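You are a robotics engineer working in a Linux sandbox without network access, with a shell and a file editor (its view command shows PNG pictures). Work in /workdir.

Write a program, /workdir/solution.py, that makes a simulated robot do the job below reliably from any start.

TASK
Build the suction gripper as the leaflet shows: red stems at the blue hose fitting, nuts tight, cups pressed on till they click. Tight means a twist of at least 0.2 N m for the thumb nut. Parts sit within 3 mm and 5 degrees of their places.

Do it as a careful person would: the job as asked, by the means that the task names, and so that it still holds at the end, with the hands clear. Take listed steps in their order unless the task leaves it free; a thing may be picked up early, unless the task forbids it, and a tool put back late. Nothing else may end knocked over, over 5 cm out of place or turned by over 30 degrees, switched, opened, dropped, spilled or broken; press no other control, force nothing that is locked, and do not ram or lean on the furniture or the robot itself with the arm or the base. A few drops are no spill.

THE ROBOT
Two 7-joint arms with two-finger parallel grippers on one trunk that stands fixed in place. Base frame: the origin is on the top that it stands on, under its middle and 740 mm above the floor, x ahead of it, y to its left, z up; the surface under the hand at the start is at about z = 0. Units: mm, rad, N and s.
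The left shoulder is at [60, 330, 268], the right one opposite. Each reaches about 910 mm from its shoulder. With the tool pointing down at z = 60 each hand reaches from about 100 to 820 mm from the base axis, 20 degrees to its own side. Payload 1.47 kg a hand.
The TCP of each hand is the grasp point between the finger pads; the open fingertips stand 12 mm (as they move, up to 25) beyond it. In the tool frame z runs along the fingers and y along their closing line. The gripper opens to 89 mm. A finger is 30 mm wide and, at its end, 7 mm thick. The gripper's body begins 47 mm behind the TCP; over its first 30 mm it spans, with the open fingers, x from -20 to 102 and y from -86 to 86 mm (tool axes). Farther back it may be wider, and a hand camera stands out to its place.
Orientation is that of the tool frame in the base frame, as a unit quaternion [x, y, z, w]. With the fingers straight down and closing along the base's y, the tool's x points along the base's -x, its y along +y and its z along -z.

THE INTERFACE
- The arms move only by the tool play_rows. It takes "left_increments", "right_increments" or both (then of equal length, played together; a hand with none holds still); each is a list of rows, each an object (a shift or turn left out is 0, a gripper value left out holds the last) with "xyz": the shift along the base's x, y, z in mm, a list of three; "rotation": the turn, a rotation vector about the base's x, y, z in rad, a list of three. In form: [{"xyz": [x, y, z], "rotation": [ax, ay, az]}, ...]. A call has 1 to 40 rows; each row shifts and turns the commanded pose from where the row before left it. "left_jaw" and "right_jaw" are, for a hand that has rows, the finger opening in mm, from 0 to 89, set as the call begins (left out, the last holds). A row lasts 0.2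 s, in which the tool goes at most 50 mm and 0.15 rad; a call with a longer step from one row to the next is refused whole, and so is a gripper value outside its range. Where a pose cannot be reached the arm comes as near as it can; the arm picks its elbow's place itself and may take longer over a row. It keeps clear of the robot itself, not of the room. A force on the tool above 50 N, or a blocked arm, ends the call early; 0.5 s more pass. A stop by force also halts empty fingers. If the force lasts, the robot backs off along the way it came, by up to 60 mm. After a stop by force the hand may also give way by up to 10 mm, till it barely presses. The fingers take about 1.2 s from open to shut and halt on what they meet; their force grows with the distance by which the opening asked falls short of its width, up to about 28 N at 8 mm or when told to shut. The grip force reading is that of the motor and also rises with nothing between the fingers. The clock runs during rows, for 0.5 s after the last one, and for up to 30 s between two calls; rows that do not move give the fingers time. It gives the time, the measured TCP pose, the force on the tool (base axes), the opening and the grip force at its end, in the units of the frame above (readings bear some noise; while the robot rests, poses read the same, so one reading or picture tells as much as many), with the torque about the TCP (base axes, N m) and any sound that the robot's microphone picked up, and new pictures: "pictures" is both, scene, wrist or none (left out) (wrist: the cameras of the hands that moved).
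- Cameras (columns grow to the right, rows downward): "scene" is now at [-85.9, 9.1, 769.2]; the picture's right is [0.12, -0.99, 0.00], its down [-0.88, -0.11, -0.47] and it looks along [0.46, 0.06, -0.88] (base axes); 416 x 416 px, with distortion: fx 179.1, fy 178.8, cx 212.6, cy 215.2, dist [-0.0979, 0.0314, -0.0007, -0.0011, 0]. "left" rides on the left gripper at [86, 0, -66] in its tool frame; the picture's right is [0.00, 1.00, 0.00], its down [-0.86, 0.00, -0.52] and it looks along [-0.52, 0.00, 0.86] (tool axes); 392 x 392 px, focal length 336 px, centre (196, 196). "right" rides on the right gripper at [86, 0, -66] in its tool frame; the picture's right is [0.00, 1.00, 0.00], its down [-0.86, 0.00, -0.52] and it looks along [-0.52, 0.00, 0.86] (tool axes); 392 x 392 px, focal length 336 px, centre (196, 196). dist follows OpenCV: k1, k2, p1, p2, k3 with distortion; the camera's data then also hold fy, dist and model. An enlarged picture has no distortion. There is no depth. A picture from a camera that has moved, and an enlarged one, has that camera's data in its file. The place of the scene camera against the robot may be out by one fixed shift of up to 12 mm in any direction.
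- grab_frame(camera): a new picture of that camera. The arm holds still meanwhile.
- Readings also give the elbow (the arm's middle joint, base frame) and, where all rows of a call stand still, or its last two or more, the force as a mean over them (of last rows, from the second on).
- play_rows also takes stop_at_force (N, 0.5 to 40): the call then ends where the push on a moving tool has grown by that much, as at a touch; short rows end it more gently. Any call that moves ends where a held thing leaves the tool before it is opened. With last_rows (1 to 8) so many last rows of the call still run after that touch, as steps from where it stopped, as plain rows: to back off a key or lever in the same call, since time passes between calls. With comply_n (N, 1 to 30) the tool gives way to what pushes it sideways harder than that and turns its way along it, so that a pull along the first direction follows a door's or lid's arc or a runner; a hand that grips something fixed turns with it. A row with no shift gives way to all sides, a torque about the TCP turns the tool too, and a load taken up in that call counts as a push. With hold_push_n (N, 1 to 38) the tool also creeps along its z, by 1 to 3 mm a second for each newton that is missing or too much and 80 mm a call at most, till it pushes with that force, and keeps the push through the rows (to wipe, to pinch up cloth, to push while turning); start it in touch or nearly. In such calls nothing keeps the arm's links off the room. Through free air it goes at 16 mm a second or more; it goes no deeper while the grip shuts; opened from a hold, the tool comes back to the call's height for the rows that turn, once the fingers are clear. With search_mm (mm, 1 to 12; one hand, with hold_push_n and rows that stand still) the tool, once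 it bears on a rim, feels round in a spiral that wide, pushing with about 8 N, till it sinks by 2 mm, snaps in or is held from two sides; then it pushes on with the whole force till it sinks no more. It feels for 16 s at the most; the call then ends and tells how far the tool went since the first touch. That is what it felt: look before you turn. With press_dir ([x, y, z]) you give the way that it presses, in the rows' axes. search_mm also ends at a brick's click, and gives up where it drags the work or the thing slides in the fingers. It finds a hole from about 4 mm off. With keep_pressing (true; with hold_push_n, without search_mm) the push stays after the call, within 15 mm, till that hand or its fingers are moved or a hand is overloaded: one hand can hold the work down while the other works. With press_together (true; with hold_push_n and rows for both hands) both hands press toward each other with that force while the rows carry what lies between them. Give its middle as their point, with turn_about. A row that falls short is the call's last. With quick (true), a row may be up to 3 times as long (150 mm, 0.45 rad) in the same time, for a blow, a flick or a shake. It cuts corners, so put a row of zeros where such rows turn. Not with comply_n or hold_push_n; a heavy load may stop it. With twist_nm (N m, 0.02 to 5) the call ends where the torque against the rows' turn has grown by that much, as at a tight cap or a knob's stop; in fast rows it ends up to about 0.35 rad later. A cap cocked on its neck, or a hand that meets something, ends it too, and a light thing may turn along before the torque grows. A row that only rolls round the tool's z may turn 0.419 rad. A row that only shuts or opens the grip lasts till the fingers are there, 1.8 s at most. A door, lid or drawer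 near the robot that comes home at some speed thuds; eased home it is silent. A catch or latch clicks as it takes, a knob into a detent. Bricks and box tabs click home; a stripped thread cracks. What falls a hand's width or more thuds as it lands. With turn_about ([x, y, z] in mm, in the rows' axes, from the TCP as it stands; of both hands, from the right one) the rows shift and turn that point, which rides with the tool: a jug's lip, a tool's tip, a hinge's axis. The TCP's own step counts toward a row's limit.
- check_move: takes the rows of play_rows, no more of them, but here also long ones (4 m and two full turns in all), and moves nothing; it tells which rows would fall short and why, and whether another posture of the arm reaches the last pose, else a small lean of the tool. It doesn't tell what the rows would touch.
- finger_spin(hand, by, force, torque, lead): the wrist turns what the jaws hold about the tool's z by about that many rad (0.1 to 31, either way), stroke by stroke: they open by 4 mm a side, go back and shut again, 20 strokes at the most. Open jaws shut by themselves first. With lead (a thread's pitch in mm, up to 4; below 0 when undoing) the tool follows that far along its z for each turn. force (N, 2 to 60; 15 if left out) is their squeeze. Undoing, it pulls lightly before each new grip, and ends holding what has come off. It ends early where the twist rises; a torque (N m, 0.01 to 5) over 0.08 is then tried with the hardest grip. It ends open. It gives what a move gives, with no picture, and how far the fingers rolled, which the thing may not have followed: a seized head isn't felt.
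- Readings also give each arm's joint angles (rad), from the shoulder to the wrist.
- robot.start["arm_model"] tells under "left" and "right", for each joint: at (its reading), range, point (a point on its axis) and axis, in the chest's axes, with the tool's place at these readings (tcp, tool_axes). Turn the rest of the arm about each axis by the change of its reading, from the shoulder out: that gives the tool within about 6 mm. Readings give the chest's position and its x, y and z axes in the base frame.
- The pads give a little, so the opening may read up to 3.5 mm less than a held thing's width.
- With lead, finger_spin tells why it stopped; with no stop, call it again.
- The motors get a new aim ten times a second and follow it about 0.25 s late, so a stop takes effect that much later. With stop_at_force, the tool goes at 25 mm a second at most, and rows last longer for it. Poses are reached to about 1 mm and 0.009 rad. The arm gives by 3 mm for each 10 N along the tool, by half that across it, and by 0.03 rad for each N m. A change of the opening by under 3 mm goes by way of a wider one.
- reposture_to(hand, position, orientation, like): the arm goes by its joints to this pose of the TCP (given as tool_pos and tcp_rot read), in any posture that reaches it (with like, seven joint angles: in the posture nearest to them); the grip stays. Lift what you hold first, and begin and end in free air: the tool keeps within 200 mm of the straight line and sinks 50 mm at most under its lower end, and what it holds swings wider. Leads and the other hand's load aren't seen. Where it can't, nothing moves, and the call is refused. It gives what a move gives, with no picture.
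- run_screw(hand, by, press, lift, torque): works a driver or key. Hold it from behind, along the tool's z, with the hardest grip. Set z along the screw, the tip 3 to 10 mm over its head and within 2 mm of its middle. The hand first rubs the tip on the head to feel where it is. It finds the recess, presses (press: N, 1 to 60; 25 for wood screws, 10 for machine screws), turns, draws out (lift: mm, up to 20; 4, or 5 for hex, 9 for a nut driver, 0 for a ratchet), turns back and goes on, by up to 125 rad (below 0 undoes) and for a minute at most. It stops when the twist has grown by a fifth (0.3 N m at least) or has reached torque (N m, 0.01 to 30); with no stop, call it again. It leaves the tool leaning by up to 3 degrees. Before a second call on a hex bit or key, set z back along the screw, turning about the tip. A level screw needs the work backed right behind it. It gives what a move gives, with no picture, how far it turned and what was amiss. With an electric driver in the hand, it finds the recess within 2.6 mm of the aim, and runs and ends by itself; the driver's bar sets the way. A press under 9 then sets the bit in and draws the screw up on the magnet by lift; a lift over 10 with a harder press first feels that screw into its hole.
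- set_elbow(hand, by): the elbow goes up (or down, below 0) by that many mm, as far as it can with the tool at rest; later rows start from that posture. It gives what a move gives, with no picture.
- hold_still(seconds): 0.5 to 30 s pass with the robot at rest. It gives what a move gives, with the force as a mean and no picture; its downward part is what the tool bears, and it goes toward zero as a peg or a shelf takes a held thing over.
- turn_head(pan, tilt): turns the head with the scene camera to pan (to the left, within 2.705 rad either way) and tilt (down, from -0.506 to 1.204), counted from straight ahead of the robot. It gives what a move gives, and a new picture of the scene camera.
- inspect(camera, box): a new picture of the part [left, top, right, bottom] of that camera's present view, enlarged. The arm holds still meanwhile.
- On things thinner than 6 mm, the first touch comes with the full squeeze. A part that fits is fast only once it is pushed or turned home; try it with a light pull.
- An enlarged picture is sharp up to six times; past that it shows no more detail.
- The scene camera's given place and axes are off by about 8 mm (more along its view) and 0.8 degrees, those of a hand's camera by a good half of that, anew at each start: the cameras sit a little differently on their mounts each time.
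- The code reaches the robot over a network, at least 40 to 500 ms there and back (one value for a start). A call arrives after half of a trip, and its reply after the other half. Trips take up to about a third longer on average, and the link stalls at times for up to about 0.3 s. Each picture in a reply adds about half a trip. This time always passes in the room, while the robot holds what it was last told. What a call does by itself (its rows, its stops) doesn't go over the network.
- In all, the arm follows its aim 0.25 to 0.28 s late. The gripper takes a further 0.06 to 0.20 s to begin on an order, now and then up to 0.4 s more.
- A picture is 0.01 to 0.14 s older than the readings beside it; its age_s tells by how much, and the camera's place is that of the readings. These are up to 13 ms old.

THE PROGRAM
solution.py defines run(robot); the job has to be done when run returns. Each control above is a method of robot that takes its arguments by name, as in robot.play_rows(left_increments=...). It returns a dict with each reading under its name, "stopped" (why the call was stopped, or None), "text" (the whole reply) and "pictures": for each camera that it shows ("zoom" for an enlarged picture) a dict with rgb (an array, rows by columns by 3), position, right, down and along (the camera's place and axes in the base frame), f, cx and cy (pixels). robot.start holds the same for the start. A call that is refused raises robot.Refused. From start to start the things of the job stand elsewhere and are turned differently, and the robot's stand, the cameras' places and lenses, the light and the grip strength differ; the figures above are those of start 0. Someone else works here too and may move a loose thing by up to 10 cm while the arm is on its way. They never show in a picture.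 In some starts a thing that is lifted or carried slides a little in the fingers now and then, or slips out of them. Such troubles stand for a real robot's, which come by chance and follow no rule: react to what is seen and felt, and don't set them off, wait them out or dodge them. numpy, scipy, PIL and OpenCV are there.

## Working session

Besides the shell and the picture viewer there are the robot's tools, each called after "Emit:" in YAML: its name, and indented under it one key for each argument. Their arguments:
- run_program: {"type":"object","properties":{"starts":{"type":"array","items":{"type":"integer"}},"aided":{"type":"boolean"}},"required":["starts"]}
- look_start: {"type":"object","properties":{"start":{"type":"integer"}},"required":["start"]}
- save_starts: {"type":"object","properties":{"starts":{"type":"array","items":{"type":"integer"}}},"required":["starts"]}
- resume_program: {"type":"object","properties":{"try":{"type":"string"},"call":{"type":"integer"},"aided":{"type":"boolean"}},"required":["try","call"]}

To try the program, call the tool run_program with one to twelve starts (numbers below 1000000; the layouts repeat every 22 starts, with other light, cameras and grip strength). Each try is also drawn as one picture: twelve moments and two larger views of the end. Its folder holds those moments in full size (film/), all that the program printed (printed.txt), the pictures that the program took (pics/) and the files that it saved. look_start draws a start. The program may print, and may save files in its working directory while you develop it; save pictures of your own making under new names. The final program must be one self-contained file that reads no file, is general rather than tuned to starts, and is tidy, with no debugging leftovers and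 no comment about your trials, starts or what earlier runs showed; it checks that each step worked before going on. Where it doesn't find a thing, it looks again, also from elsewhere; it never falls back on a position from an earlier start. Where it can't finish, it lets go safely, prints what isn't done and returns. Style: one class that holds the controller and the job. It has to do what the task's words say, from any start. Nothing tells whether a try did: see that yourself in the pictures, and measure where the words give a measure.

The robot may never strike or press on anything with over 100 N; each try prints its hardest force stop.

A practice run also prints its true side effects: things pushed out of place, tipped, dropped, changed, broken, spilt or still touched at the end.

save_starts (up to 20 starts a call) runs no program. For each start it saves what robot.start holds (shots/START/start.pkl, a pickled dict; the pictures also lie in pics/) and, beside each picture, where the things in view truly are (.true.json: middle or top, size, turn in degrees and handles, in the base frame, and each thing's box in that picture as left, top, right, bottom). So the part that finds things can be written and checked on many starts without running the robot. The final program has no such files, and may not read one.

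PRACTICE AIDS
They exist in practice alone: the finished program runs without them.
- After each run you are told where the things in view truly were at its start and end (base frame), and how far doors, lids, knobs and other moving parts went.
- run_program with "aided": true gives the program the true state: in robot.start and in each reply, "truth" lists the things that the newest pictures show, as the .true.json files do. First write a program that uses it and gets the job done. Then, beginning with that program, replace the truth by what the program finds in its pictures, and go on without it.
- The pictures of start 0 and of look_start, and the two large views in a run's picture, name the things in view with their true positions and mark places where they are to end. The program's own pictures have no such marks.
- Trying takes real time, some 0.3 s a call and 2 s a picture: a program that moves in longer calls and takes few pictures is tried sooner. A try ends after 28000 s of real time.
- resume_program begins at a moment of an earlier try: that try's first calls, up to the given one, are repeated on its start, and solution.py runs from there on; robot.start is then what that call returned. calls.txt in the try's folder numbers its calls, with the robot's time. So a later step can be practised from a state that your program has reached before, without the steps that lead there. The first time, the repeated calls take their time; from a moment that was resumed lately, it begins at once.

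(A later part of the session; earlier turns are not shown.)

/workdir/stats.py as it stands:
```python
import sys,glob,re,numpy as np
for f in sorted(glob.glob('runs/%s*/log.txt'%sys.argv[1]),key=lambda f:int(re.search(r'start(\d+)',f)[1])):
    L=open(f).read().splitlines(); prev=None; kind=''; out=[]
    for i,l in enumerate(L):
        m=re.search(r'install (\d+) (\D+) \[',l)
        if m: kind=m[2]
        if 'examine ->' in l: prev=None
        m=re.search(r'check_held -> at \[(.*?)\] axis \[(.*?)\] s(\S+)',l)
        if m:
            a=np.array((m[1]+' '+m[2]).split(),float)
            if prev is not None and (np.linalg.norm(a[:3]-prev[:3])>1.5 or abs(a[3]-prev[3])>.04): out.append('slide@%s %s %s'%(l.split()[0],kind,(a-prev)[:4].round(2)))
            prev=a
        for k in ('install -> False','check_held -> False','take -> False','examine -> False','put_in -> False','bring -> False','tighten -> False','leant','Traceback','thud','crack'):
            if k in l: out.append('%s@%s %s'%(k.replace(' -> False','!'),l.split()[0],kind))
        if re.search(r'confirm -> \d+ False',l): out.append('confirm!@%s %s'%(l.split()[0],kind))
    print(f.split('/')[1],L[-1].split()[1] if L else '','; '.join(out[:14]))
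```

```bash
cd /workdir && ls runs | tail -20; python stats.py 016; grep -v "travel failed\|check:" runs/016_start5/log.txt | cut -c1-260 | sed -n 1,200p
```

```text
011_start0
012_start0
013_start0
014_start0
015_start0
015_start1
015_start10
015_start11
015_start2
015_start3
015_start4
015_start5
015_start6
015_start7
015_start8
015_start9
016_start3
016_start5
016_start7
016_start9
016_start3 181.6 examine!@324 filter; examine!@425 filter; examine!@713 filter; examine!@1326 filter; examine!@1939 filter; examine!@2552 filter; examine!@3163 filter; examine!@3774 filter; examine!@4385 filter; examine!@4996 filter; examine!@5607 filter; examine!@6218 filter; examine!@6829 filter; examine!@7440 filter
016_start5 3095.1 thud@134 filter; check_held!@137 filter; install!@137 filter; leant@267 filter; slide@268 filter [-1.85 -0.02  2.22  0.  ]; bring!@268 filter; install!@280 filter; bring!@310 filter; install!@322 filter; bring!@363 filter; install!@375 filter; thud@398 filter; check_held!@398 filter; bring!@398 filter
016_start7 1646.2 examine!@268 filter; slide@465 bar [-0.14  0.02  4.59  0.  ]; put_in!@470 bar; slide@535 bar [-0.07  0.04  3.18  0.  ]
016_start9 1983.5 slide@276 red stem [-0.13 -0.07  3.52  0.  ]; slide@301 red stem [ 0.98 -0.07  6.06  0.  ]
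  26   37.0  calibrate -> ('right', array([251.75, 140.02,   1.57]))
  68   98.3  calibrate -> ('left', array([251.81, 140.27,   1.57]))
  84  111.9  survey -> leaflet [461.46  95.83   0.05] board None
        nut [282.9  -0.4   9. ] T0 s0.94
        filter [421.5 365.3   9. ] T0 s0.95
        red stem [171.   -9.4  33.5] T0 s0.70
        cup [390.1 280.2  13. ] T0 s0.81
        nut [108.   21.6   9. ] T0 s0.97
        filter [ 91.7 245.    9. ] T0 s0.96
        filter [106.5 169.    9. ] T0 s0.87
        cup [336.6 486.9  14.4] T59 s0.92
        cup [409.5 405.8  13. ] T0 s0.82
        bar [355.5 422.6   5. ] T0 s0.66
        nut [ 198.  -315.1    9. ] T0 s0.95
        grey stem [ 296.5 -155.5   24.5] T0 s0.80
        red stem [284.6 -74.8  33.5] T0 s0.74
        bar [ 342.2 -311.1    5. ] T0 s0.65
        nut [  60.  -147.8    9. ] T0 s0.99
        grey stem [ 151.6 -234.8   24.5] T0 s0.83
  84  111.9  install 0 filter [221.7 176.2  50. ] T0 s0.00 real 168
  94  156.3   examine -> True left filter [111.9 170.2   9. ] T0 s0.85 true-err [-0.1  0.2 -0. ] T0
 103  172.6    check_held -> at [ 0.8  -0.04 24.08] axis [-0.43  0.   -0.9 ] s0.92 true-err [0.5 1.4 0.6] T0
 103  172.6   take -> True direct False left pose [114.11 162.03  30.97   1.83  -0.45] jaw 27 cost 4.0 w 11.9
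 103  172.6   set_down left
 112  187.5    check_held -> at [ 0.77 -0.06 24.1 ] axis [-0.43  0.   -0.9 ] s0.96 true-err [-0.3  1.   0.3] T0
 114  193.1      > play_rows {'stop_at_force': 2} | stopped in row 8 (left hand): force | F [0.5, -0.4, -0.2] M [-0.01, 0.03, -0.02] w 11.9 z 31.3
 117  198.1   set_down -> filter [372.5 -40.    9.2] T0 s0.00 pitch -0.45
 123  209.2   examine -> True left filter [ 98.1 243.7   9. ] T0 s0.84 true-err [ 0.1 -0.3  0. ] T0
 132  225.6    check_held -> at [ 2.63 -0.01 24.8 ] axis [-0.55  0.   -0.84] s0.81 true-err [-0.7  0.4  0.3] T0
 132  225.6   take -> True direct False left pose [101.06 232.54  31.09   1.83  -0.58] jaw 27 cost 6.1 w 11.3
 132  225.6   set_down left
 134  230.7      > play_rows {} | heard: thud stopped in row 12 (left hand): the held thing left the tool | F [0.1, -0.4, -0.2] M [0.01, 0.02, -0.01] w 0.0 z 138.4
 137  233.8    check_held -> False
 137  233.8   set_down -> cup [238.8 536.1  16.1] T87 s0.56 pitch -0.00
 137  233.8  install -> False
 137  233.8  review 
 148  255.2  look_about -> [371.15  -0.76   0.  ] nut [281.4   4.1   9. ] T0 s0.92; grey stem [ 294.9 -146.4   24.5] T0 s0.83; red stem [282.8 -68.2  33.5] T0 s0.79; filter [373.2 -41.5   9. ] T0 s0.69
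 148  255.2  install 0 filter [221.7 176.2  50. ] T0 s0.00 real 273
 157  279.1   examine -> True left filter [418.2 359.1   9. ] T0 s0.89 true-err [-0.8  0.1  0. ] T0
 166  296.8    check_held -> at [-4.91 -0.02 24.96] axis [ 0.  0. -1.] s0.94 true-err [-0.3  0.7 -0.5] T0
 166  296.8   take -> True direct True left pose [419.53 354.26  34.22   1.83   0.  ] jaw 27 cost 1.0 w 12.1
 170  304.8    check_held -> at [-4.98 -0.02 24.87] axis [ 0.  0. -1.] s0.99 true-err [ 0.3  0.4 -0.5] T0
 173  310.3   bring -> True [-0.7  -0.28  9.02]
 174  312.2      > play_rows {'stop_at_force': 4} | stopped in row 5 (left hand): force | F [0.4, 1.0, 0.2] M [0.02, -0.01, 0.0] w 12.1 z 80.1
 175  313.8      > play_rows {'stop_at_force': 6} | stopped in row 3 (left hand): force | F [0.7, 0.6, -0.3] M [0.03, -0.02, 0.01] w 12.1 z 79.8
 176  316.8      > play_rows {'hold_push_n': 8, 'search_mm': 3} | the left tool went since the first touch: [-0.1, 1.2, -5.0] stopped in row 4 (left hand): it sank and bears again, or is held from two sides | F [0.1, 0.3, 0.9] M [-0.02, -0.04, -0.01] w 12.1 z 
 176  316.8   put_in -> True [0.14 0.62 0.1 ]
 180  321.3   confirm -> 0 True true-err [-0.3 -0.8  0. ] T0
 180  321.3  install -> True
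 180  321.3  install 1 filter [281.7 176.4  50. ] T0 s0.00 real 327
 192  341.7   examine -> True right filter [372.6 -41.    9. ] T0 s0.87 true-err [-0.4  0.   0. ] T0
 201  357.9    check_held -> at [ 0.28  0.01 24.66] axis [ 0.01 -0.   -1.  ] s0.91 true-err [-0.5  0.8 -0.5] T0
 201  357.9   take -> True direct True right pose [372.62 -40.97  34.22   2.62   0.  ] jaw 27 cost 0.9 w 11.7
 205  365.7    check_held -> at [ 0.24 -0.02 24.63] axis [ 0.01 -0.   -1.  ] s0.98 true-err [-0.  -0.8 -0.6] T0
 208  371.2   bring -> True [-0.32 -0.04  8.07]
 210  375.5      > play_rows {'hold_push_n': 6} |  | F [-0.9, -3.0, 6.1] M [-0.09, 0.06, 0.0] w 11.7 z 74.5
 210  375.5   put_in -> True [-0.22  0.21 -0.13]
 214  380.4   confirm -> 1 True true-err [-0.3  0.4  0. ] T0
 214  380.4  install -> True
 214  380.4  install 2 filter [221.9 104.2  50. ] T0 s0.00 real 377
 214  380.4   search ('filter', None)
 218  386.4   search -> ['filter [139.2  38.1   9. ] T0 s0.78']
 225  410.6   examine -> True right filter [141.6  41.9   6.3] T87 s0.89 true-err [-0.4 -0.1  0.3] T90
 234  430.9    check_held -> at [-4.62 -0.01 21.6 ] axis [ 1.   -0.    0.05] s0.76 true-err [ 0.2 -0.3  0. ] T90
 234  430.9   take -> True direct False right pose [143.92  42.28  28.2    3.29   0.1 ] jaw 27 cost 12.4 w 11.7
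 234  430.9   set_down right
 240  441.0    check_held -> at [-4.65 -0.   21.62] axis [ 1.   -0.    0.05] s0.86 true-err [-0.2 -0.3 -0. ] T87
 242  446.8      > play_rows {'stop_at_force': 2} | stopped in row 7 (right hand): force | F [-0.1, 0.5, 0.6] M [0.01, 0.02, 0.03] w 11.7 z 28.5
 245  451.6   set_down -> filter [372.  -39.1   6.7] T90 s0.00 pitch 0.05
 251  461.3   examine -> True right filter [371.1 -40.9   6.2] T88 s0.92 true-err [ 0.1 -0.9  0.2] T90
 260  483.7    check_held -> at [ 7.57 -0.03 21.78] axis [ 0.99 -0.01 -0.17] s0.86 true-err [ 0.5 -0.   0.4] T90
 260  483.7   take -> True direct True right pose [373.7  -42.4   29.35   5.75  -0.2 ] jaw 27 cost 7.9 w 12.0
 262  490.4      > play_rows {} | stops so far: 1, the hardest at 50 N stopped in row 21 (right hand): the force on the tool passed its limit at 50 N (the readings are from after the stop) | F [-0.9, 1.5, 2.3] M [-0.11, -0.05, 0.1] w 12.0 z 93.2
 265  494.8      > play_rows {} | stops so far: 2, the hardest at 50 N stopped in row 6 (right hand): the force on the tool passed its limit at 50 N (the readings are from after the stop) | F [0.7, 0.9, -0.4] M [-0.03, -0.04, 0.05] w 12.0 z 92.4
 267  499.7      > play_rows {} | the right wrist leant on something, up to 20 N stops so far: 3, the hardest at 50 N stopped in row 15 (right hand): the arm was blocked | F [0.6, 0.4, 0.2] M [0.03, -0.01, 0.03] w 12.0 z 78.1
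 268  499.7    check_held -> at [ 5.72 -0.05 24.  ] axis [ 0.99 -0.01 -0.17] s0.93 true-err [-1.9 -0.  -3. ] T3
 268  499.7   bring -> False [-1.81 -0.22 30.03]
 269  499.7   check_held -> at [ 5.71 -0.06 24.02] axis [ 0.99 -0.01 -0.17] s0.94 true-err [-1.9 -0.  -3. ] T3
 269  499.7   set_down right
 275  510.9    check_held -> at [ 5.66 -0.07 24.01] axis [ 0.99 -0.01 -0.17] s0.89 true-err [ 0.7 -1.7 -1.9] T87
 280  521.3   set_down -> filter [372.9  -9.    5. ] T89 s0.00 pitch -0.15
 280  521.3  install -> False
 280  521.3  review 
 289  534.9   confirm -> 0 True true-err [-0.3 -0.8  0. ] T0
 290  534.9   confirm -> 1 True true-err [-0.3  0.4  0. ] T0
 290  534.9  install 2 filter [221.9 104.2  50. ] T0 s0.00 real 589
 300  555.1   examine -> True right filter [372.9  -5.5   6.2] T88 s0.90 true-err [-0.1  0.5  0.2] T90
 309  571.2    check_held -> at [ 3.47  0.   21.72] axis [ 0.99  0.   -0.14] s0.92 true-err [-0.3  0.2 -0.5] T90
 309  571.2   take -> True direct True right pose [373.63  -6.65  28.2    5.24  -0.1 ] jaw 27 cost 7.4 w 12.1
 310  571.2    check_held -> at [ 3.46  0.01 21.75] axis [ 0.99  0.   -0.14] s0.91 true-err [-0.3  0.2  0.5] T90
 310  571.2   bring -> False [ 149.77 -108.     -6.49]
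 311  571.2   check_held -> at [ 3.45  0.02 21.77] axis [ 0.99  0.   -0.14] s0.87 true-err [-0.3  0.2  0.5] T90
 311  571.2   set_down right
 317  580.9    check_held -> at [ 3.42  0.02 21.77] axis [ 0.99  0.   -0.14] s0.91 true-err [-0.2  0.2 -0.2] T93
 319  586.2      > play_rows {'stop_at_force': 2} | stops so far: 3, the hardest at 50 N stopped in row 6 (right hand): force | F [0.0, -0.7, 1.5] M [0.02, 0.05, -0.01] w 12.1 z 28.5
 322  590.9   set_down -> filter [372.   -9.2   6.5] T89 s0.00 pitch -0.15
 322  590.9  install -> False
 322  590.9  review 
 332  605.0   confirm -> 0 True true-err [-0.3 -0.8  0. ] T0
 333  605.0   confirm -> 1 True true-err [-0.3  0.4  0. ] T0
 333  605.0  install 2 filter [221.9 104.2  50. ] T0 s0.00 real 677
 342  624.0   examine -> True left filter [372.5  -8.9   6.2] T88 s0.91 true-err [-0.5  0.1  0.2] T90
 351  640.4    check_held -> at [ 4.04 -0.01 21.64] axis [-0.99 -0.    0.13] s0.85 true-err [0.6 0.5 0.8] T90
 351  640.4   take -> True direct True left pose [371.36  -6.93  28.2    2.12  -0.1 ] jaw 27 cost 6.9 w 11.9
 355  649.8      > play_rows {} | stops so far: 4, the hardest at 55 N stopped in row 10 (left hand): the force on the tool passed its limit at 55 N (the readings are from after the stop) | F [1.6, 1.2, 4.9] M [0.82, -0.44, -0.17] w 11.9 z 122.2
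 358  653.2      > play_rows {} | stops so far: 5, the hardest at 55 N stopped in row 3 (left hand): the force on the tool passed its limit at 50 N (the readings are from after the stop) | F [0.1, -1.0, 0.0] M [0.09, -0.05, -0.11] w 11.9 z 119.5
 362  660.1    check_held -> at [ 3.97 -0.04 21.6 ] axis [-0.99 -0.    0.13] s0.93 true-err [ 0.7  0.4 -0.3] T178
 363  662.5      > play_rows {'stop_at_force': 5} | stops so far: 5, the hardest at 55 N stopped in row 3 (left hand): force | F [2.1, 2.3, -0.3] M [-0.01, 0.01, 0.15] w 11.9 z 68.8
 363  662.5   bring -> False [ 0.35  0.48 19.9 ]
 364  662.5   check_held -> at [ 3.95 -0.06 21.59] axis [-0.99 -0.    0.13] s0.93 true-err [ 0.3 -0.4 -0.1] T178
 364  662.5   set_down left
 370  672.2    check_held -> at [ 3.95 -0.05 21.62] axis [-0.99 -0.    0.14] s0.93 true-err [-0.2  0.1  0.7] T89
 372  677.6      > play_rows {'stop_at_force': 2} | stops so far: 5, the hardest at 55 N stopped in row 7 (left hand): force | F [-0.2, 1.1, -0.6] M [-0.01, 0.01, -0.01] w 11.9 z 28.5
 375  682.3   set_down -> filter [371.8  -8.4   6.6] T88 s0.00 pitch -0.10
 375  682.3  install -> False
 375  682.3  review 
 380  687.4   confirm -> 0 True true-err [-0.3 -0.8  0. ] T0
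 381  687.4   confirm -> 1 True true-err [-0.3  0.4  0. ] T0
 381  687.4  install 2 filter [221.9 104.2  50. ] T0 s0.00 real 790
 387  700.0   examine -> True left filter [371.6  -7.9   6.2] T88 s0.95 true-err [-0.4  0.1  0.2] T90
 396  715.6    check_held -> at [-13.68  -0.09  23.43] axis [ 0.99  0.   -0.14] s0.98 true-err [ 0.7 -0.4  1. ] T90
 396  715.6   take -> True direct True left pose [356.86  -8.19  28.2    0.02  -0.1 ] jaw 27 cost 7.4 w 12.1
 398  719.8      > play_rows {} | heard: thud stops so far: 5, the hardest at 55 N stopped in row 9 (left hand): the held thing left the tool | F [0.2, -1.0, 3.0] M [0.06, 0.05, -0.01] w 0.3 z 269.3
 398  719.8    check_held -> False
 398  719.8   bring -> False None
 398  719.8   check_held -> False
 398  719.8  install -> False
 398  719.8  review 
 403  724.5   confirm -> 0 True true-err [-0.3 -0.8  0. ] T0
 404  724.5   confirm -> 1 True true-err [-0.3  0.4  0. ] T0
 414  744.1  look_about -> [369.81 -11.29   0.  ] nut [281.7   4.1   9. ] T0 s0.90; grey stem [ 295.2 -145.6   24.5] T0 s0.73; red stem [281.9 -69.2  33.5] T0 s0.65; filter [378.6 -17.9   5.9] T90 s0.83; grey stem [298.2  53.4   9.7] T104 s0.55
 414  744.1  install 2 filter [221.9 104.2  50. ] T0 s0.00 real 864
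 420  759.4   examine -> True right filter [378.5 -17.8   6.5] T86 s0.89 true-err [0.5 0.2 0.5] T90
 429  776.7    check_held -> at [-3.69 -0.02 22.37] axis [-0.99  0.    0.16] s0.91 true-err [-0.3  0.5  0.9] T90
 429  776.7   take -> True direct False right pose [383.09 -21.31  28.2    2.48  -0.1 ] jaw 27 cost 9.5 w 12.1
 429  776.7   set_down right
 435  785.6    check_held -> at [-3.72 -0.06 22.37] axis [-0.99  0.    0.17] s0.91 true-err [ 0.1 -0.  -0.2] T87
 437  791.2      > play_rows {'stop_at_force': 2} | stops so far: 5, the hardest at 55 N stopped in row 7 (right hand): force | F [-0.1, 0.1, 1.0] M [-0.04, -0.02, 0.05] w 12.1 z 28.1
 440  795.9   set_down -> filter [372.2 -38.9   6.5] T89 s0.00 pitch -0.15
 446  812.4   examine -> True right filter [371.8 -38.6   6.5] T86 s0.92 true-err [-0.2  0.4  0.5] T90
 455  828.6    check_held -> at [-12.32  -0.01  23.05] axis [ 0.98  0.   -0.18] s0.95 true-err [-0.5  0.6  0.8] T90
 455  828.6   take -> True direct True right pose [364.32 -25.99  28.2    5.25  -0.1 ] jaw 27 cost 7.2 w 12.0
 456  828.6    check_held -> at [-12.39  -0.04  22.96] axis [ 0.98  0.   -0.18] s0.98 true-err [-0.5  0.5  0.9] T90
 456  828.6   bring -> False [ 147.58 -138.66   -4.13]
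 457  828.6   check_held -> at [-12.4   -0.07  22.93] axis [ 0.98  0.   -0.18] s0.98 true-err [-0.5  0.5  0.9] T90
 457  828.6   set_down right
 463  840.5    check_held -> at [-12.38  -0.1   22.95] axis [ 0.98  0.   -0.18] s0.99 true-err [ 0.4 -0.8  1.5] T21
 465  846.1      > play_rows {'stop_at_force': 2} | stops so far: 5, the hardest at 55 N stopped in row 8 (right hand): force | F [-0.3, -0.1, 0.8] M [0.0, 0.01, 0.02] w 12.0 z 32.7
 468  850.7   set_down -> filter [372.6  -9.4  11.3] T17 s0.00 pitch 1.10
 468  850.7  install -> False
 468  850.7  review 
 478  865.3   confirm -> 0 True true-err [-0.3 -0.8  0. ] T0
 479  865.3   confirm -> 1 True true-err [-0.3  0.4  0. ] T0
 479  865.3  install 2 filter [221.9 104.2  50. ] T0 s0.00 real 1016
 492  891.0   examine -> True right filter [372.6 -13.6   9. ] T0 s0.81 true-err [-0.4  0.4  0. ] T0
 497  901.2   take -> False direct True right pose [372.64 -13.63  34.22   4.97   0.  ] jaw 27 cost 0.9 w 27.2
 503  913.0   examine -> True right filter [314.7 -58.5   9. ] T0 s0.83 true-err [-0.3 -0.5  0. ] T0
 512  931.5    check_held -> at [ 0.06  0.01 24.75] axis [ 0. -0. -1.] s0.87 true-err [-0.2  0.1  0.8] T0
 512  931.5   take -> True direct True right pose [314.72 -58.53  34.22   3.4    0.  ] jaw 27 cost 0.7 w 11.9
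 515  937.2    check_held -> at [-0.03 -0.05 24.66] axis [ 0. -0. -1.] s0.98 true-err [ 0.3 -0.6  0.2] T0
 518  943.0   bring -> True [-1.03  0.88  8.24]
 519  944.8      > play_rows {'stop_at_force': 4} | stops so far: 5, the hardest at 55 N stopped in row 4 (right hand): force | F [0.4, -0.8, 1.3] M [-0.05, 0.0, 0.04] w 11.9 z 80.1
 521  948.6      > play_rows {'hold_push_n': 6} | stops so far: 5, the hardest at 55 N | F [-0.9, -2.8, 4.2] M [-0.07, 0.03, 0.01] w 11.9 z 74.9
 521  948.6   put_in -> True [0.09 0.24 0.24]
 525  953.6   confirm -> 2 True true-err [-0.1  0.2  0. ] T0
 525  953.6  install -> True
 525  953.6  install 3 filter [281.9 104.4  50. ] T0 s0.00 real 1138
 525  953.6   search ('filter', None)
 536  984.9    look_about -> [451.14 370.86   0.  ] cup [388.2 276.2  13. ] T0 s0.87; cup [327.  469.2  14.4] T59 s0.85; cup [406.4 398.4  13. ] T0 s0.94; bar [355.3 416.    4.6] T0 s0.69
 539  991.5    look_about -> [251.14 370.27   0.  ] cup [388.3 276.4  13. ] T0 s0.91; cup [333.8 472.9  13. ] T0 s0.87; cup [406.4 398.4  13. ] T0 s0.94; bar [355.3 416.    4.6] T0 s0.69; cup [220.5 490.1  13. ] T0 s0.70
 543  999.8    look_about -> [ 81.14 369.78   0.  ] cup [220.5 490.1  13. ] T0 s0.70; filter [ 49.7 410.7   9. ] T0 s0.77
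 543  999.8   search -> ['filter [ 49.7 410.7   9. ] T0 s0.77']
 550 1015.2   examine -> True left filter [ 51.  412.3   9. ] T0 s0.78 true-err [-0.   0.3  0. ] T0
 560 1034.2    check_held -> at [ 2.85 -0.02 26.03] axis [-0.55 -0.01 -0.84] s0.88 true-err [ 0.2 -0.6 -0. ] T0
 560 1034.2   take -> True direct False left pose [ 50.99 423.87  31.09   4.71  -0.58] jaw 27 cost 6.6 w 11.7
 560 1034.2   set_down left
 573 1064.2    check_held -> at [ 2.78 -0.02 25.99] axis [-0.55 -0.01 -0.84] s0.90 true-err [-0.4  0.6 -0.3] T2
 575 1070.1      > play_rows {'stop_at_force': 2} | stops so far: 5, the hardest at 55 N stopped in row 7 (left hand): force | F [-0.5, -1.3, 0.6] M [0.03, -0.02, -0.03] w 11.7 z 33.1
 578 1074.7   set_down -> filter [372.   -9.    9.5] T1 s0.00 pitch -0.55
 591 1100.3   examine -> True right filter [371.9 -10.2   9. ] T0 s0.82 true-err [-0.1 -0.2  0. ] T0
 600 1115.9    check_held -> at [-1.27  0.03 26.36] axis [ 0. -0. -1.] s0.94 true-err [ 0.  -0.6 -0.8] T1
 600 1115.9   take -> True direct True right pose [371.87 -10.25  34.22   3.67   0.  ] jaw 27 cost 0.9 w 11.8
 604 1122.2    check_held -> at [-1.29  0.04 26.36] axis [ 0. -0. -1.] s0.99 true-err [-0.5  0.2  0. ] T1
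 607 1127.8   bring -> True [0.08 0.15 8.04]
 608 1130.5      > play_rows {'stop_at_force': 4} | stops so far: 5, the hardest at 55 N stopped in row 7 (right hand): force | F [0.1, -0.6, 0.1] M [-0.02, -0.03, -0.01] w 11.8 z 76.5
 609 1132.3      > play_rows {'hold_push_n': 6} | stops so far: 5, the hardest at 55 N | F [-1.7, -2.4, 6.3] M [-0.1, 0.07, -0.02] w 11.8 z 76.4
 609 1132.3   put_in -> True [0.05 0.08 0.04]
 613 1137.2   confirm -> 3 True true-err [-0.1  0.4  0. ] T0
 613 1137.2  install -> True
 613 1137.2  review 
 622 1151.2   confirm -> 0 True true-err [-0.3 -0.8  0. ] T0
 623 1151.2   confirm -> 1 True true-err [-0.3  0.4  0. ] T0
 624 1151.2   confirm -> 2 True true-err [-0.1  0.2  0. ] T0
 625 1151.2   confirm -> 3 True true-err [-0.1  0.4  0. ] T0
 625 1151.2  install 4 red stem [221.7 176.2  81.5] T0 s0.00 real 1412
 637 1176.5   examine -> True right red stem [282.7 -67.6  33.5] T0 s0.81 true-err [-0.3  0.4 -0.5] T0
 646 1194.9    check_held -> at [-0.25 -0.01  9.04] axis [ 0.01  0.   -1.  ] s0.33 true-err [-0.6 -0.   0.1] T0
 646 1194.9   take -> True direct True right pose [282.68 -67.65  43.25   3.67   0.  ] jaw 28 cost 0.7 w 13.1
 649 1200.9    check_held -> at [-0.15 -0.06  9.13] axis [ 0.01  0.01 -1.  ] s0.34 true-err [-0.4 -0.1 -0.2] T1
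 652 1206.4   bring -> True [ 0.53 -0.33 13.37]
```

```bash
cd /workdir && grep -v "travel failed\|check:" runs/016_start5/log.txt | cut -c1-230 | sed 's/stops so far: [0-9]*, the hardest at [0-9]* N//' | sed -n 200,700p | grep -v "confirm -> [0-9]* True\|stop_at_force': 4\|hold_push_n': 6\|bring -> True" | awk '$1>870' | head -230
```

```text
 882 1633.1   examine -> True right bar [ 336.8 -299.     4. ] T0 s0.76 true-err [-0.2  0.  -1. ] T0
 891 1648.2    check_held -> at [-0.98 -0.15 22.71] axis [ 0.   -0.01 -1.  ] s0.78 true-err [ 0.1  0.5 -1.5] T0
 891 1648.2   take -> True direct True right pose [ 336.77 -298.97   26.47    1.71    0.  ] jaw 41 cost 1.6 w 26.0
 895 1657.4    check_held -> at [-1.6  -0.12 26.75] axis [ 0.01 -0.01 -1.  ] s0.85 true-err [-0.2 -0.7 -1.1] T0
 901 1674.9   put_in -> True [-0.15 -0.61 -0.65]
 905 1680.2  install -> True
 905 1680.2  review 
 915 1694.3  install 10 nut [221.5 235.2  81. ] T0 s0.00 real 2039
 925 1715.4   examine -> True right nut [280.3   3.6   7.1] T0 s0.47 true-err [-0.7 -0.4 -1.9] T0
 934 1731.8    check_held -> at [-1.41 -0.03 22.81] axis [ 0.25  0.   -0.97] s0.96 true-err [-0.3 -1.8 -1.7] T0
 934 1731.8   take -> True direct False right pose [280.29  -1.34  29.52   4.71   0.25] jaw 41 cost 3.7 w 25.2
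 934 1731.8   set_down right
 941 1743.1    check_held -> at [-1.46 -0.05 22.75] axis [ 0.25  0.   -0.97] s0.98 true-err [ 1.6 -0.8 -1. ] T0
 946 1753.0   set_down -> nut [252.9 -69.5   8.1] T0 s0.00 pitch 0.25
 952 1768.4   examine -> True right nut [112.2  26.2   9. ] T0 s0.86 true-err [0.2 0.2 0. ] T0
 969 1803.5    check_held -> at [-0.19 -0.03 22.84] axis [ 0. -0. -1.] s0.79 true-err [-0.9  0.1 -0.5] T0
 969 1803.5   take -> True direct False left pose [112.25  26.21  31.16   2.88   0.  ] jaw 41 cost 3.3 w 26.2
 969 1803.5   set_down left
 977 1818.4      > play_rows {} | heard: thud  stopped in row 7 (left hand): the held thing left the tool | F [0.5, 0.1, -1.9] M [-0.03, -0.02, 0.02] w 0.0 z 74.4
 977 1818.4    check_held -> False
 977 1818.4   set_down -> nut [253.5 -69.4   9. ] T0 s0.79 pitch -0.00
 977 1818.4  install -> False
 977 1818.4  review 
 994 1845.2  look_about -> [ 310.52 -157.2     0.  ] nut [ 198.2 -299.     9. ] T0 s0.81; cup [372.6 -69.8  13. ] T0 s0.92; nut [251.4 -68.8   9. ] T0 s0.91; nut [ 340.9 -160.     9. ] T0 s0.92
 994 1845.2  install 10 nut [221.5 235.2  81. ] T0 s0.00 real 2214
1000 1862.5   examine -> True right nut [251.2 -68.5   9. ] T0 s0.97 true-err [-0.8  0.5 -0. ] T0
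1009 1880.8    check_held -> at [-0.11 -0.07 23.13] axis [-0.  0. -1.] s0.84 true-err [-0.3 -0.8 -0. ] T0
1009 1880.8   take -> True direct False right pose [251.18 -68.55  31.16   3.93   0.  ] jaw 41 cost 3.2 w 25.7
1009 1880.8   set_down right
1015 1889.0    check_held -> at [-0.28 -0.1  23.  ] axis [-0.  0. -1.] s0.85 true-err [-0.4  0.3  0.1] T0
1017 1894.8      > play_rows {'stop_at_force': 2} |  stopped in row 7 (right hand): force | F [0.0, -0.6, 1.1] M [-0.01, 0.02, 0.02] w 25.6 z 32.0
1020 1899.9   set_down -> nut [252.8 -69.9   9. ] T0 s0.00 pitch 0.00
1026 1910.3   examine -> True right nut [ 340.4 -160.     9. ] T0 s0.94 true-err [-0.6 -0.  -0. ] T0
1035 1927.0    check_held -> at [-1.07 -0.05 22.3 ] axis [ 0. -0. -1.] s0.83 true-err [-0.2 -0.1 -0.3] T0
1035 1927.0   take -> True direct False right pose [ 340.44 -160.02   31.16    3.4     0.  ] jaw 41 cost 3.2 w 25.6
1035 1927.0   set_down right
1041 1934.6    check_held -> at [-1.06 -0.09 22.39] axis [ 0. -0. -1.] s0.82 true-err [-1.   0.2 -0.8] T0
1043 1940.4      > play_rows {'stop_at_force': 2} |  stopped in row 7 (right hand): force | F [-0.3, -0.4, 0.6] M [-0.02, 0.0, 0.04] w 25.6 z 31.3
1046 1944.9   set_down -> nut [ 312.9 -159.     8.9] T0 s0.00 pitch 0.00
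1054 1958.0   examine -> True right nut [  64.5 -137.3    9. ] T0 s0.88 true-err [-0.5 -0.3  0. ] T0
1063 1974.5    check_held -> at [ 0.15 -0.05 23.08] axis [-0.44 -0.   -0.9 ] s0.73 true-err [ 0.5 -0.3  0.1] T0
1063 1974.5   take -> True direct False right pose [  66.87 -128.62   30.69    4.45   -0.45] jaw 41 cost 3.9 w 25.6
1063 1974.5   set_down right
1069 1985.1    check_held -> at [ 0.1  -0.07 23.05] axis [-0.44 -0.   -0.9 ] s0.75 true-err [-0.6  0.2  0. ] T1
1074 1995.7   set_down -> nut [371.8  20.6   9.4] T0 s0.00 pitch -0.45
1087 2023.4   examine -> True left nut [371.6  21.1   9. ] T0 s0.95 true-err [-0.4  0.1 -0. ] T0
1097 2043.3    check_held -> at [-0.83 -0.05 23.06] axis [ 0. -0. -1.] s0.88 true-err [-0.5 -0.1  0. ] T1
1097 2043.3   take -> True direct False left pose [371.58  21.13  31.16   3.14   0.  ] jaw 41 cost 3.4 w 25.3
1097 2043.3   set_down left
1104 2053.1    check_held -> at [-0.85 -0.06 23.14] axis [ 0. -0. -1.] s0.87 true-err [-0.3  0.  -0.3] T1
1109 2063.4   set_down -> nut [373.2  20.3   9. ] T0 s0.00 pitch 0.00
1122 2088.4   examine -> True right nut [253.  -69.6   9. ] T0 s0.96 true-err [ 0.   0.4 -0. ] T0
1131 2106.6    check_held -> at [ 0.43 -0.04 22.69] axis [ 0.  0. -1.] s0.84 true-err [-0.4  0.2 -0.2] T0
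1131 2106.6   take -> True direct False right pose [253.02 -69.64  31.16   3.93   0.  ] jaw 41 cost 3.2 w 25.5
1131 2106.6   set_down right
1137 2114.3    check_held -> at [ 0.39 -0.07 22.75] axis [ 0.  0. -1.] s0.85 true-err [-0.5  0.7 -0.7] T0
1142 2124.2   set_down -> nut [252.8 -70.1   9.4] T0 s0.00 pitch 0.00
1155 2150.9   examine -> True left nut [373.2  20.2   9. ] T0 s0.93 true-err [-0.8  0.2 -0. ] T0
1165 2171.8    check_held -> at [-2.87 -0.05 24.  ] axis [ 0. -0. -1.] s0.91 true-err [-1.6 -1.4 -1. ] T0
1165 2171.8   take -> True direct False left pose [373.22  20.24  31.16   3.67   0.  ] jaw 41 cost 3.4 w 25.6
1165 2171.8   set_down left
1171 2179.7    check_held -> at [-2.88 -0.06 24.02] axis [ 0. -0. -1.] s0.91 true-err [-2.5 -0.7 -1.3] T0
1176 2189.8   set_down -> nut [372.3  20.7   8.5] T0 s0.00 pitch 0.00
1191 2218.0   examine -> True right nut [253.1 -69.6   9. ] T0 s0.95 true-err [0.1 0.4 0. ] T0
1200 2235.4    check_held -> at [-0.11 -0.05 22.48] axis [-0. -0. -1.] s0.83 true-err [-0.7 -0.1 -0.2] T0
1200 2235.4   take -> True direct False right pose [253.12 -69.64  31.16   3.67   0.  ] jaw 41 cost 3.2 w 25.7
1200 2235.4   set_down right
1206 2243.2    check_held -> at [-0.16 -0.07 22.49] axis [-0.  0. -1.] s0.84 true-err [-0.4 -0.3 -0.6] T0
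1211 2253.5   set_down -> nut [251.9 -70.1   9.4] T0 s0.00 pitch -0.00
1226 2283.0   examine -> True left nut [373.7  21.9   9. ] T0 s0.96 true-err [-0.3 -0.1 -0. ] T0
1236 2303.9    check_held -> at [-1.05 -0.04 22.21] axis [-0. -0. -1.] s0.83 true-err [-0.2 -0.3  0.5] T0
1236 2303.9   take -> True direct False left pose [373.68  21.91  31.16   3.67   0.  ] jaw 41 cost 3.4 w 25.7
1236 2303.9   set_down left
1243 2313.3    check_held -> at [-1.1  -0.06 22.23] axis [-0. -0. -1.] s0.85 true-err [-1.  -0.  -0.2] T0
1245 2318.8      > play_rows {'stop_at_force': 2} |  stopped in row 7 (left hand): force | F [0.1, -0.6, -0.1] M [0.02, 0.0, -0.04] w 25.7 z 31.3
1248 2323.8   set_down -> nut [372.4  20.5   9.1] T0 s0.00 pitch 0.00
1263 2351.8   examine -> True right nut [252.3 -70.    9. ] T0 s0.95 true-err [ 0.3  0.  -0. ] T0
1272 2369.3    check_held -> at [ 0.27 -0.03 22.41] axis [ 0.   -0.01 -1.  ] s0.83 true-err [-0.2 -0.4  0.1] T0
1272 2369.3   take -> True direct False right pose [252.27 -69.98  31.16   3.67   0.  ] jaw 41 cost 3.2 w 25.6
1272 2369.3   set_down right
1278 2377.8    check_held -> at [ 0.22 -0.04 22.46] axis [ 0.   -0.01 -1.  ] s0.84 true-err [-1.  -0.5 -0.3] T0
1280 2383.4      > play_rows {'stop_at_force': 2} |  stopped in row 7 (right hand): force | F [-0.4, 0.0, -0.2] M [0.04, -0.02, 0.02] w 25.6 z 31.4
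1283 2387.9   set_down -> nut [253.1 -69.6   8.9] T0 s0.00 pitch 0.00
1295 2412.5   examine -> True left nut [372.3  20.9   9. ] T0 s0.96 true-err [-0.7 -0.1 -0. ] T0
1305 2433.1    check_held -> at [-1.25 -0.05 22.64] axis [-0. -0. -1.] s0.81 true-err [ 0.1 -0.6  0.6] T0
1305 2433.1   take -> True direct False left pose [372.29  20.86  31.16   3.67   0.  ] jaw 41 cost 3.4 w 25.9
1305 2433.1   set_down left
1312 2442.4    check_held -> at [-1.31 -0.07 22.67] axis [-0. -0. -1.] s0.83 true-err [-0.3 -0.3  0.2] T1
1314 2447.9      > play_rows {'stop_at_force': 2} |  stopped in row 7 (left hand): force | F [0.3, 0.8, 0.8] M [0.0, 0.01, -0.01] w 25.9 z 32.0
1317 2452.6   set_down -> nut [371.8  20.2   9.3] T0 s0.00 pitch 0.00
1331 2479.3   examine -> True right nut [253.1 -69.3   9. ] T0 s0.95 true-err [ 0.1 -0.3  0. ] T0
1340 2496.9    check_held -> at [-0.38 -0.04 21.39] axis [-0.  0. -1.] s0.84 true-err [-0.9 -0.1 -0.1] T0
1340 2496.9   take -> True direct False right pose [253.1  -69.28  31.16   3.67   0.  ] jaw 41 cost 3.2 w 25.7
1340 2496.9   set_down right
1346 2504.8    check_held -> at [-0.4  -0.07 21.43] axis [-0.  0. -1.] s0.84 true-err [-1.  -0.5 -0.7] T0
1351 2515.0   set_down -> nut [252.6 -70.2   9.3] T0 s0.00 pitch 0.00
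1365 2542.4   examine -> True left nut [372.   20.8   9. ] T0 s0.94 true-err [-0.  -0.2  0. ] T0
1375 2563.1    check_held -> at [-0.52 -0.05 22.23] axis [ 0.  0. -1.] s0.83 true-err [-0.1 -0.4  0.6] T0
1375 2563.1   take -> True direct False left pose [371.99  20.75  31.16   3.67   0.  ] jaw 41 cost 3.4 w 25.5
1375 2563.1   set_down left
1381 2571.2    check_held -> at [-0.6  -0.08 22.24] axis [ 0.  0. -1.] s0.85 true-err [-0.6 -0.4  0.5] T0
1383 2576.9      > play_rows {'stop_at_force': 2} |  stopped in row 7 (left hand): force | F [0.3, 0.1, -0.3] M [0.01, -0.03, 0.01] w 25.5 z 31.0
1386 2581.6   set_down -> nut [371.   20.9   8.8] T0 s0.00 pitch -0.00
1402 2611.5   examine -> True right nut [252.8 -70.2   9. ] T0 s0.96 true-err [-0.2 -0.2 -0. ] T0
1411 2629.0    check_held -> at [ 0.13 -0.05 22.97] axis [-0.  0. -1.] s0.86 true-err [-0.4  0.3  0. ] T0
1411 2629.0   take -> True direct False right pose [252.8  -70.2   31.16   3.67   0.  ] jaw 41 cost 3.2 w 25.8
1411 2629.0   set_down right
1417 2637.0    check_held -> at [ 0.09 -0.09 23.04] axis [-0.  0. -1.] s0.86 true-err [-0.1 -0.1 -0.5] T0
1419 2642.5      > play_rows {'stop_at_force': 2} |  stopped in row 7 (right hand): force | F [-0.2, 0.4, -0.1] M [0.01, 0.02, 0.01] w 25.8 z 31.7
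1422 2647.3   set_down -> nut [253.3 -69.8   8.7] T0 s0.00 pitch 0.00
1435 2673.0   examine -> True left nut [372.3  21.6   9. ] T0 s0.92 true-err [-0.7  0.6  0. ] T0
1444 2691.3    check_held -> at [-1.26 -0.04 21.96] axis [-0. -0. -1.] s0.84 true-err [-1.  0.  0.] T0
1444 2691.3   take -> True direct False left pose [372.34  21.56  31.16   3.67   0.  ] jaw 41 cost 3.4 w 25.6
1444 2691.3   set_down left
1450 2699.2    check_held -> at [-1.32 -0.06 21.97] axis [-0. -0. -1.] s0.86 true-err [-1.  -0.8 -0.6] T0
1455 2709.3   set_down -> nut [371.1  20.1   9.3] T0 s0.00 pitch 0.00
1468 2734.8   examine -> True right nut [253.9 -69.4   9. ] T0 s0.95 true-err [-0.1 -0.4 -0. ] T0
1477 2752.2    check_held -> at [ 0.39 -0.04 22.19] axis [-0. -0. -1.] s0.83 true-err [ 0.  -0.2 -0.3] T0
1477 2752.2   take -> True direct False right pose [253.94 -69.4   31.16   3.67   0.  ] jaw 41 cost 3.2 w 25.6
1477 2752.2   set_down right
1483 2760.1    check_held -> at [ 0.36 -0.06 22.24] axis [-0. -0. -1.] s0.84 true-err [-0.9 -0.6  0.6] T0
1488 2770.2   set_down -> nut [253.1 -69.6   8.9] T0 s0.00 pitch -0.00
1500 2794.8   examine -> True left nut [371.4  20.8   9. ] T0 s0.95 true-err [-0.6 -0.2 -0. ] T0
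1509 2812.9    check_held -> at [-0.44 -0.05 22.42] axis [-0.  0. -1.] s0.83 true-err [-0.6  0.1 -0.3] T0
1509 2812.9   take -> True direct False left pose [371.41  20.79  31.16   3.67   0.  ] jaw 41 cost 3.4 w 25.1
1509 2812.9   set_down left
1515 2821.1    check_held -> at [-0.51 -0.08 22.42] axis [-0.  0. -1.] s0.86 true-err [-0.3 -0.2 -0.2] T0
1517 2827.2      > play_rows {'stop_at_force': 2} |  stopped in row 8 (left hand): force | F [0.0, -1.2, 0.5] M [0.03, 0.01, 0.04] w 25.1 z 31.5
1520 2831.9   set_down -> nut [373.1  20.6   9.1] T0 s0.00 pitch -0.00
1535 2860.9   examine -> True right nut [253.3 -69.3   9. ] T0 s0.95 true-err [-0.7 -0.3 -0. ] T0
1544 2879.3    check_held -> at [-0.33 -0.05 22.19] axis [-0.  0. -1.] s0.83 true-err [-0.3  0.3  0.2] T0
1544 2879.3   take -> True direct False right pose [253.33 -69.34  31.16   3.67   0.  ] jaw 41 cost 3.2 w 25.3
1544 2879.3   set_down right
1550 2887.3    check_held -> at [-0.31 -0.06 22.28] axis [-0.  0. -1.] s0.85 true-err [-0.4 -0.6  0.1] T0
1555 2897.4   set_down -> nut [252.2 -69.2   8.9] T0 s0.00 pitch -0.00
1569 2925.5   examine -> True left nut [373.   20.9   9. ] T0 s0.94 true-err [ 0.  -0.1  0. ] T0
1578 2945.2    check_held -> at [-2.12 -0.05 24.43] axis [-0. -0. -1.] s0.92 true-err [-1.8 -1.2 -1.4] T2
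1578 2945.2   take -> True direct False left pose [373.03  20.91  31.16   3.67   0.  ] jaw 41 cost 3.4 w 25.3
1578 2945.2   set_down left
1584 2953.4    check_held -> at [-2.12 -0.06 24.45] axis [-0. -0. -1.] s0.91 true-err [-2.4 -1.4 -1.4] T1
1589 2963.3   set_down -> nut [372.1  20.7   9.9] T0 s0.00 pitch -0.00
1604 2991.7   examine -> True right nut [252.1 -69.5   9. ] T0 s0.94 true-err [ 0.1 -0.5  0. ] T0
1613 3009.8    check_held -> at [-0.33 -0.06 22.74] axis [-0.01  0.   -1.  ] s0.83 true-err [-0.7  0.6 -0.1] T0
1613 3009.8   take -> True direct False right pose [252.1  -69.49  31.16   3.67   0.  ] jaw 41 cost 3.2 w 25.1
1613 3009.8   set_down right
1619 3017.8    check_held -> at [-0.38 -0.08 22.76] axis [-0.01  0.   -1.  ] s0.85 true-err [-0.2 -0.3 -0.7] T0
1621 3023.5      > play_rows {'stop_at_force': 2} |  stopped in row 7 (right hand): force | F [1.2, -0.1, -0.2] M [0.01, -0.02, 0.0] w 25.1 z 31.5
1624 3028.1   set_down -> nut [252.5 -69.6   8.7] T0 s0.00 pitch -0.00
1637 3054.9   examine -> True left nut [374.   22.2   9. ] T0 s0.95 true-err [ 0.   0.2 -0. ] T0
1647 3076.8    check_held -> at [ 0.5  -0.07 22.1 ] axis [-0.01 -0.   -1.  ] s0.83 true-err [-1.1 -0.3  0.1] T0
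1647 3076.8   take -> True direct False left pose [374.02  22.21  31.16   3.67   0.  ] jaw 41 cost 3.4 w 25.1
1647 3076.8   set_down left
1653 3084.5    check_held -> at [ 0.43 -0.09 22.12] axis [-0.01 -0.   -1.  ] s0.86 true-err [-1.  -0.5  0.9] T0
1655 3090.2      > play_rows {'stop_at_force': 2} |  stopped in row 7 (left hand): force | F [0.7, -0.5, -0.1] M [0.02, 0.02, -0.02] w 25.1 z 31.1
1658 3095.1   set_down -> nut [372.5  21.2   9. ] T0 s0.00 pitch 0.00
```

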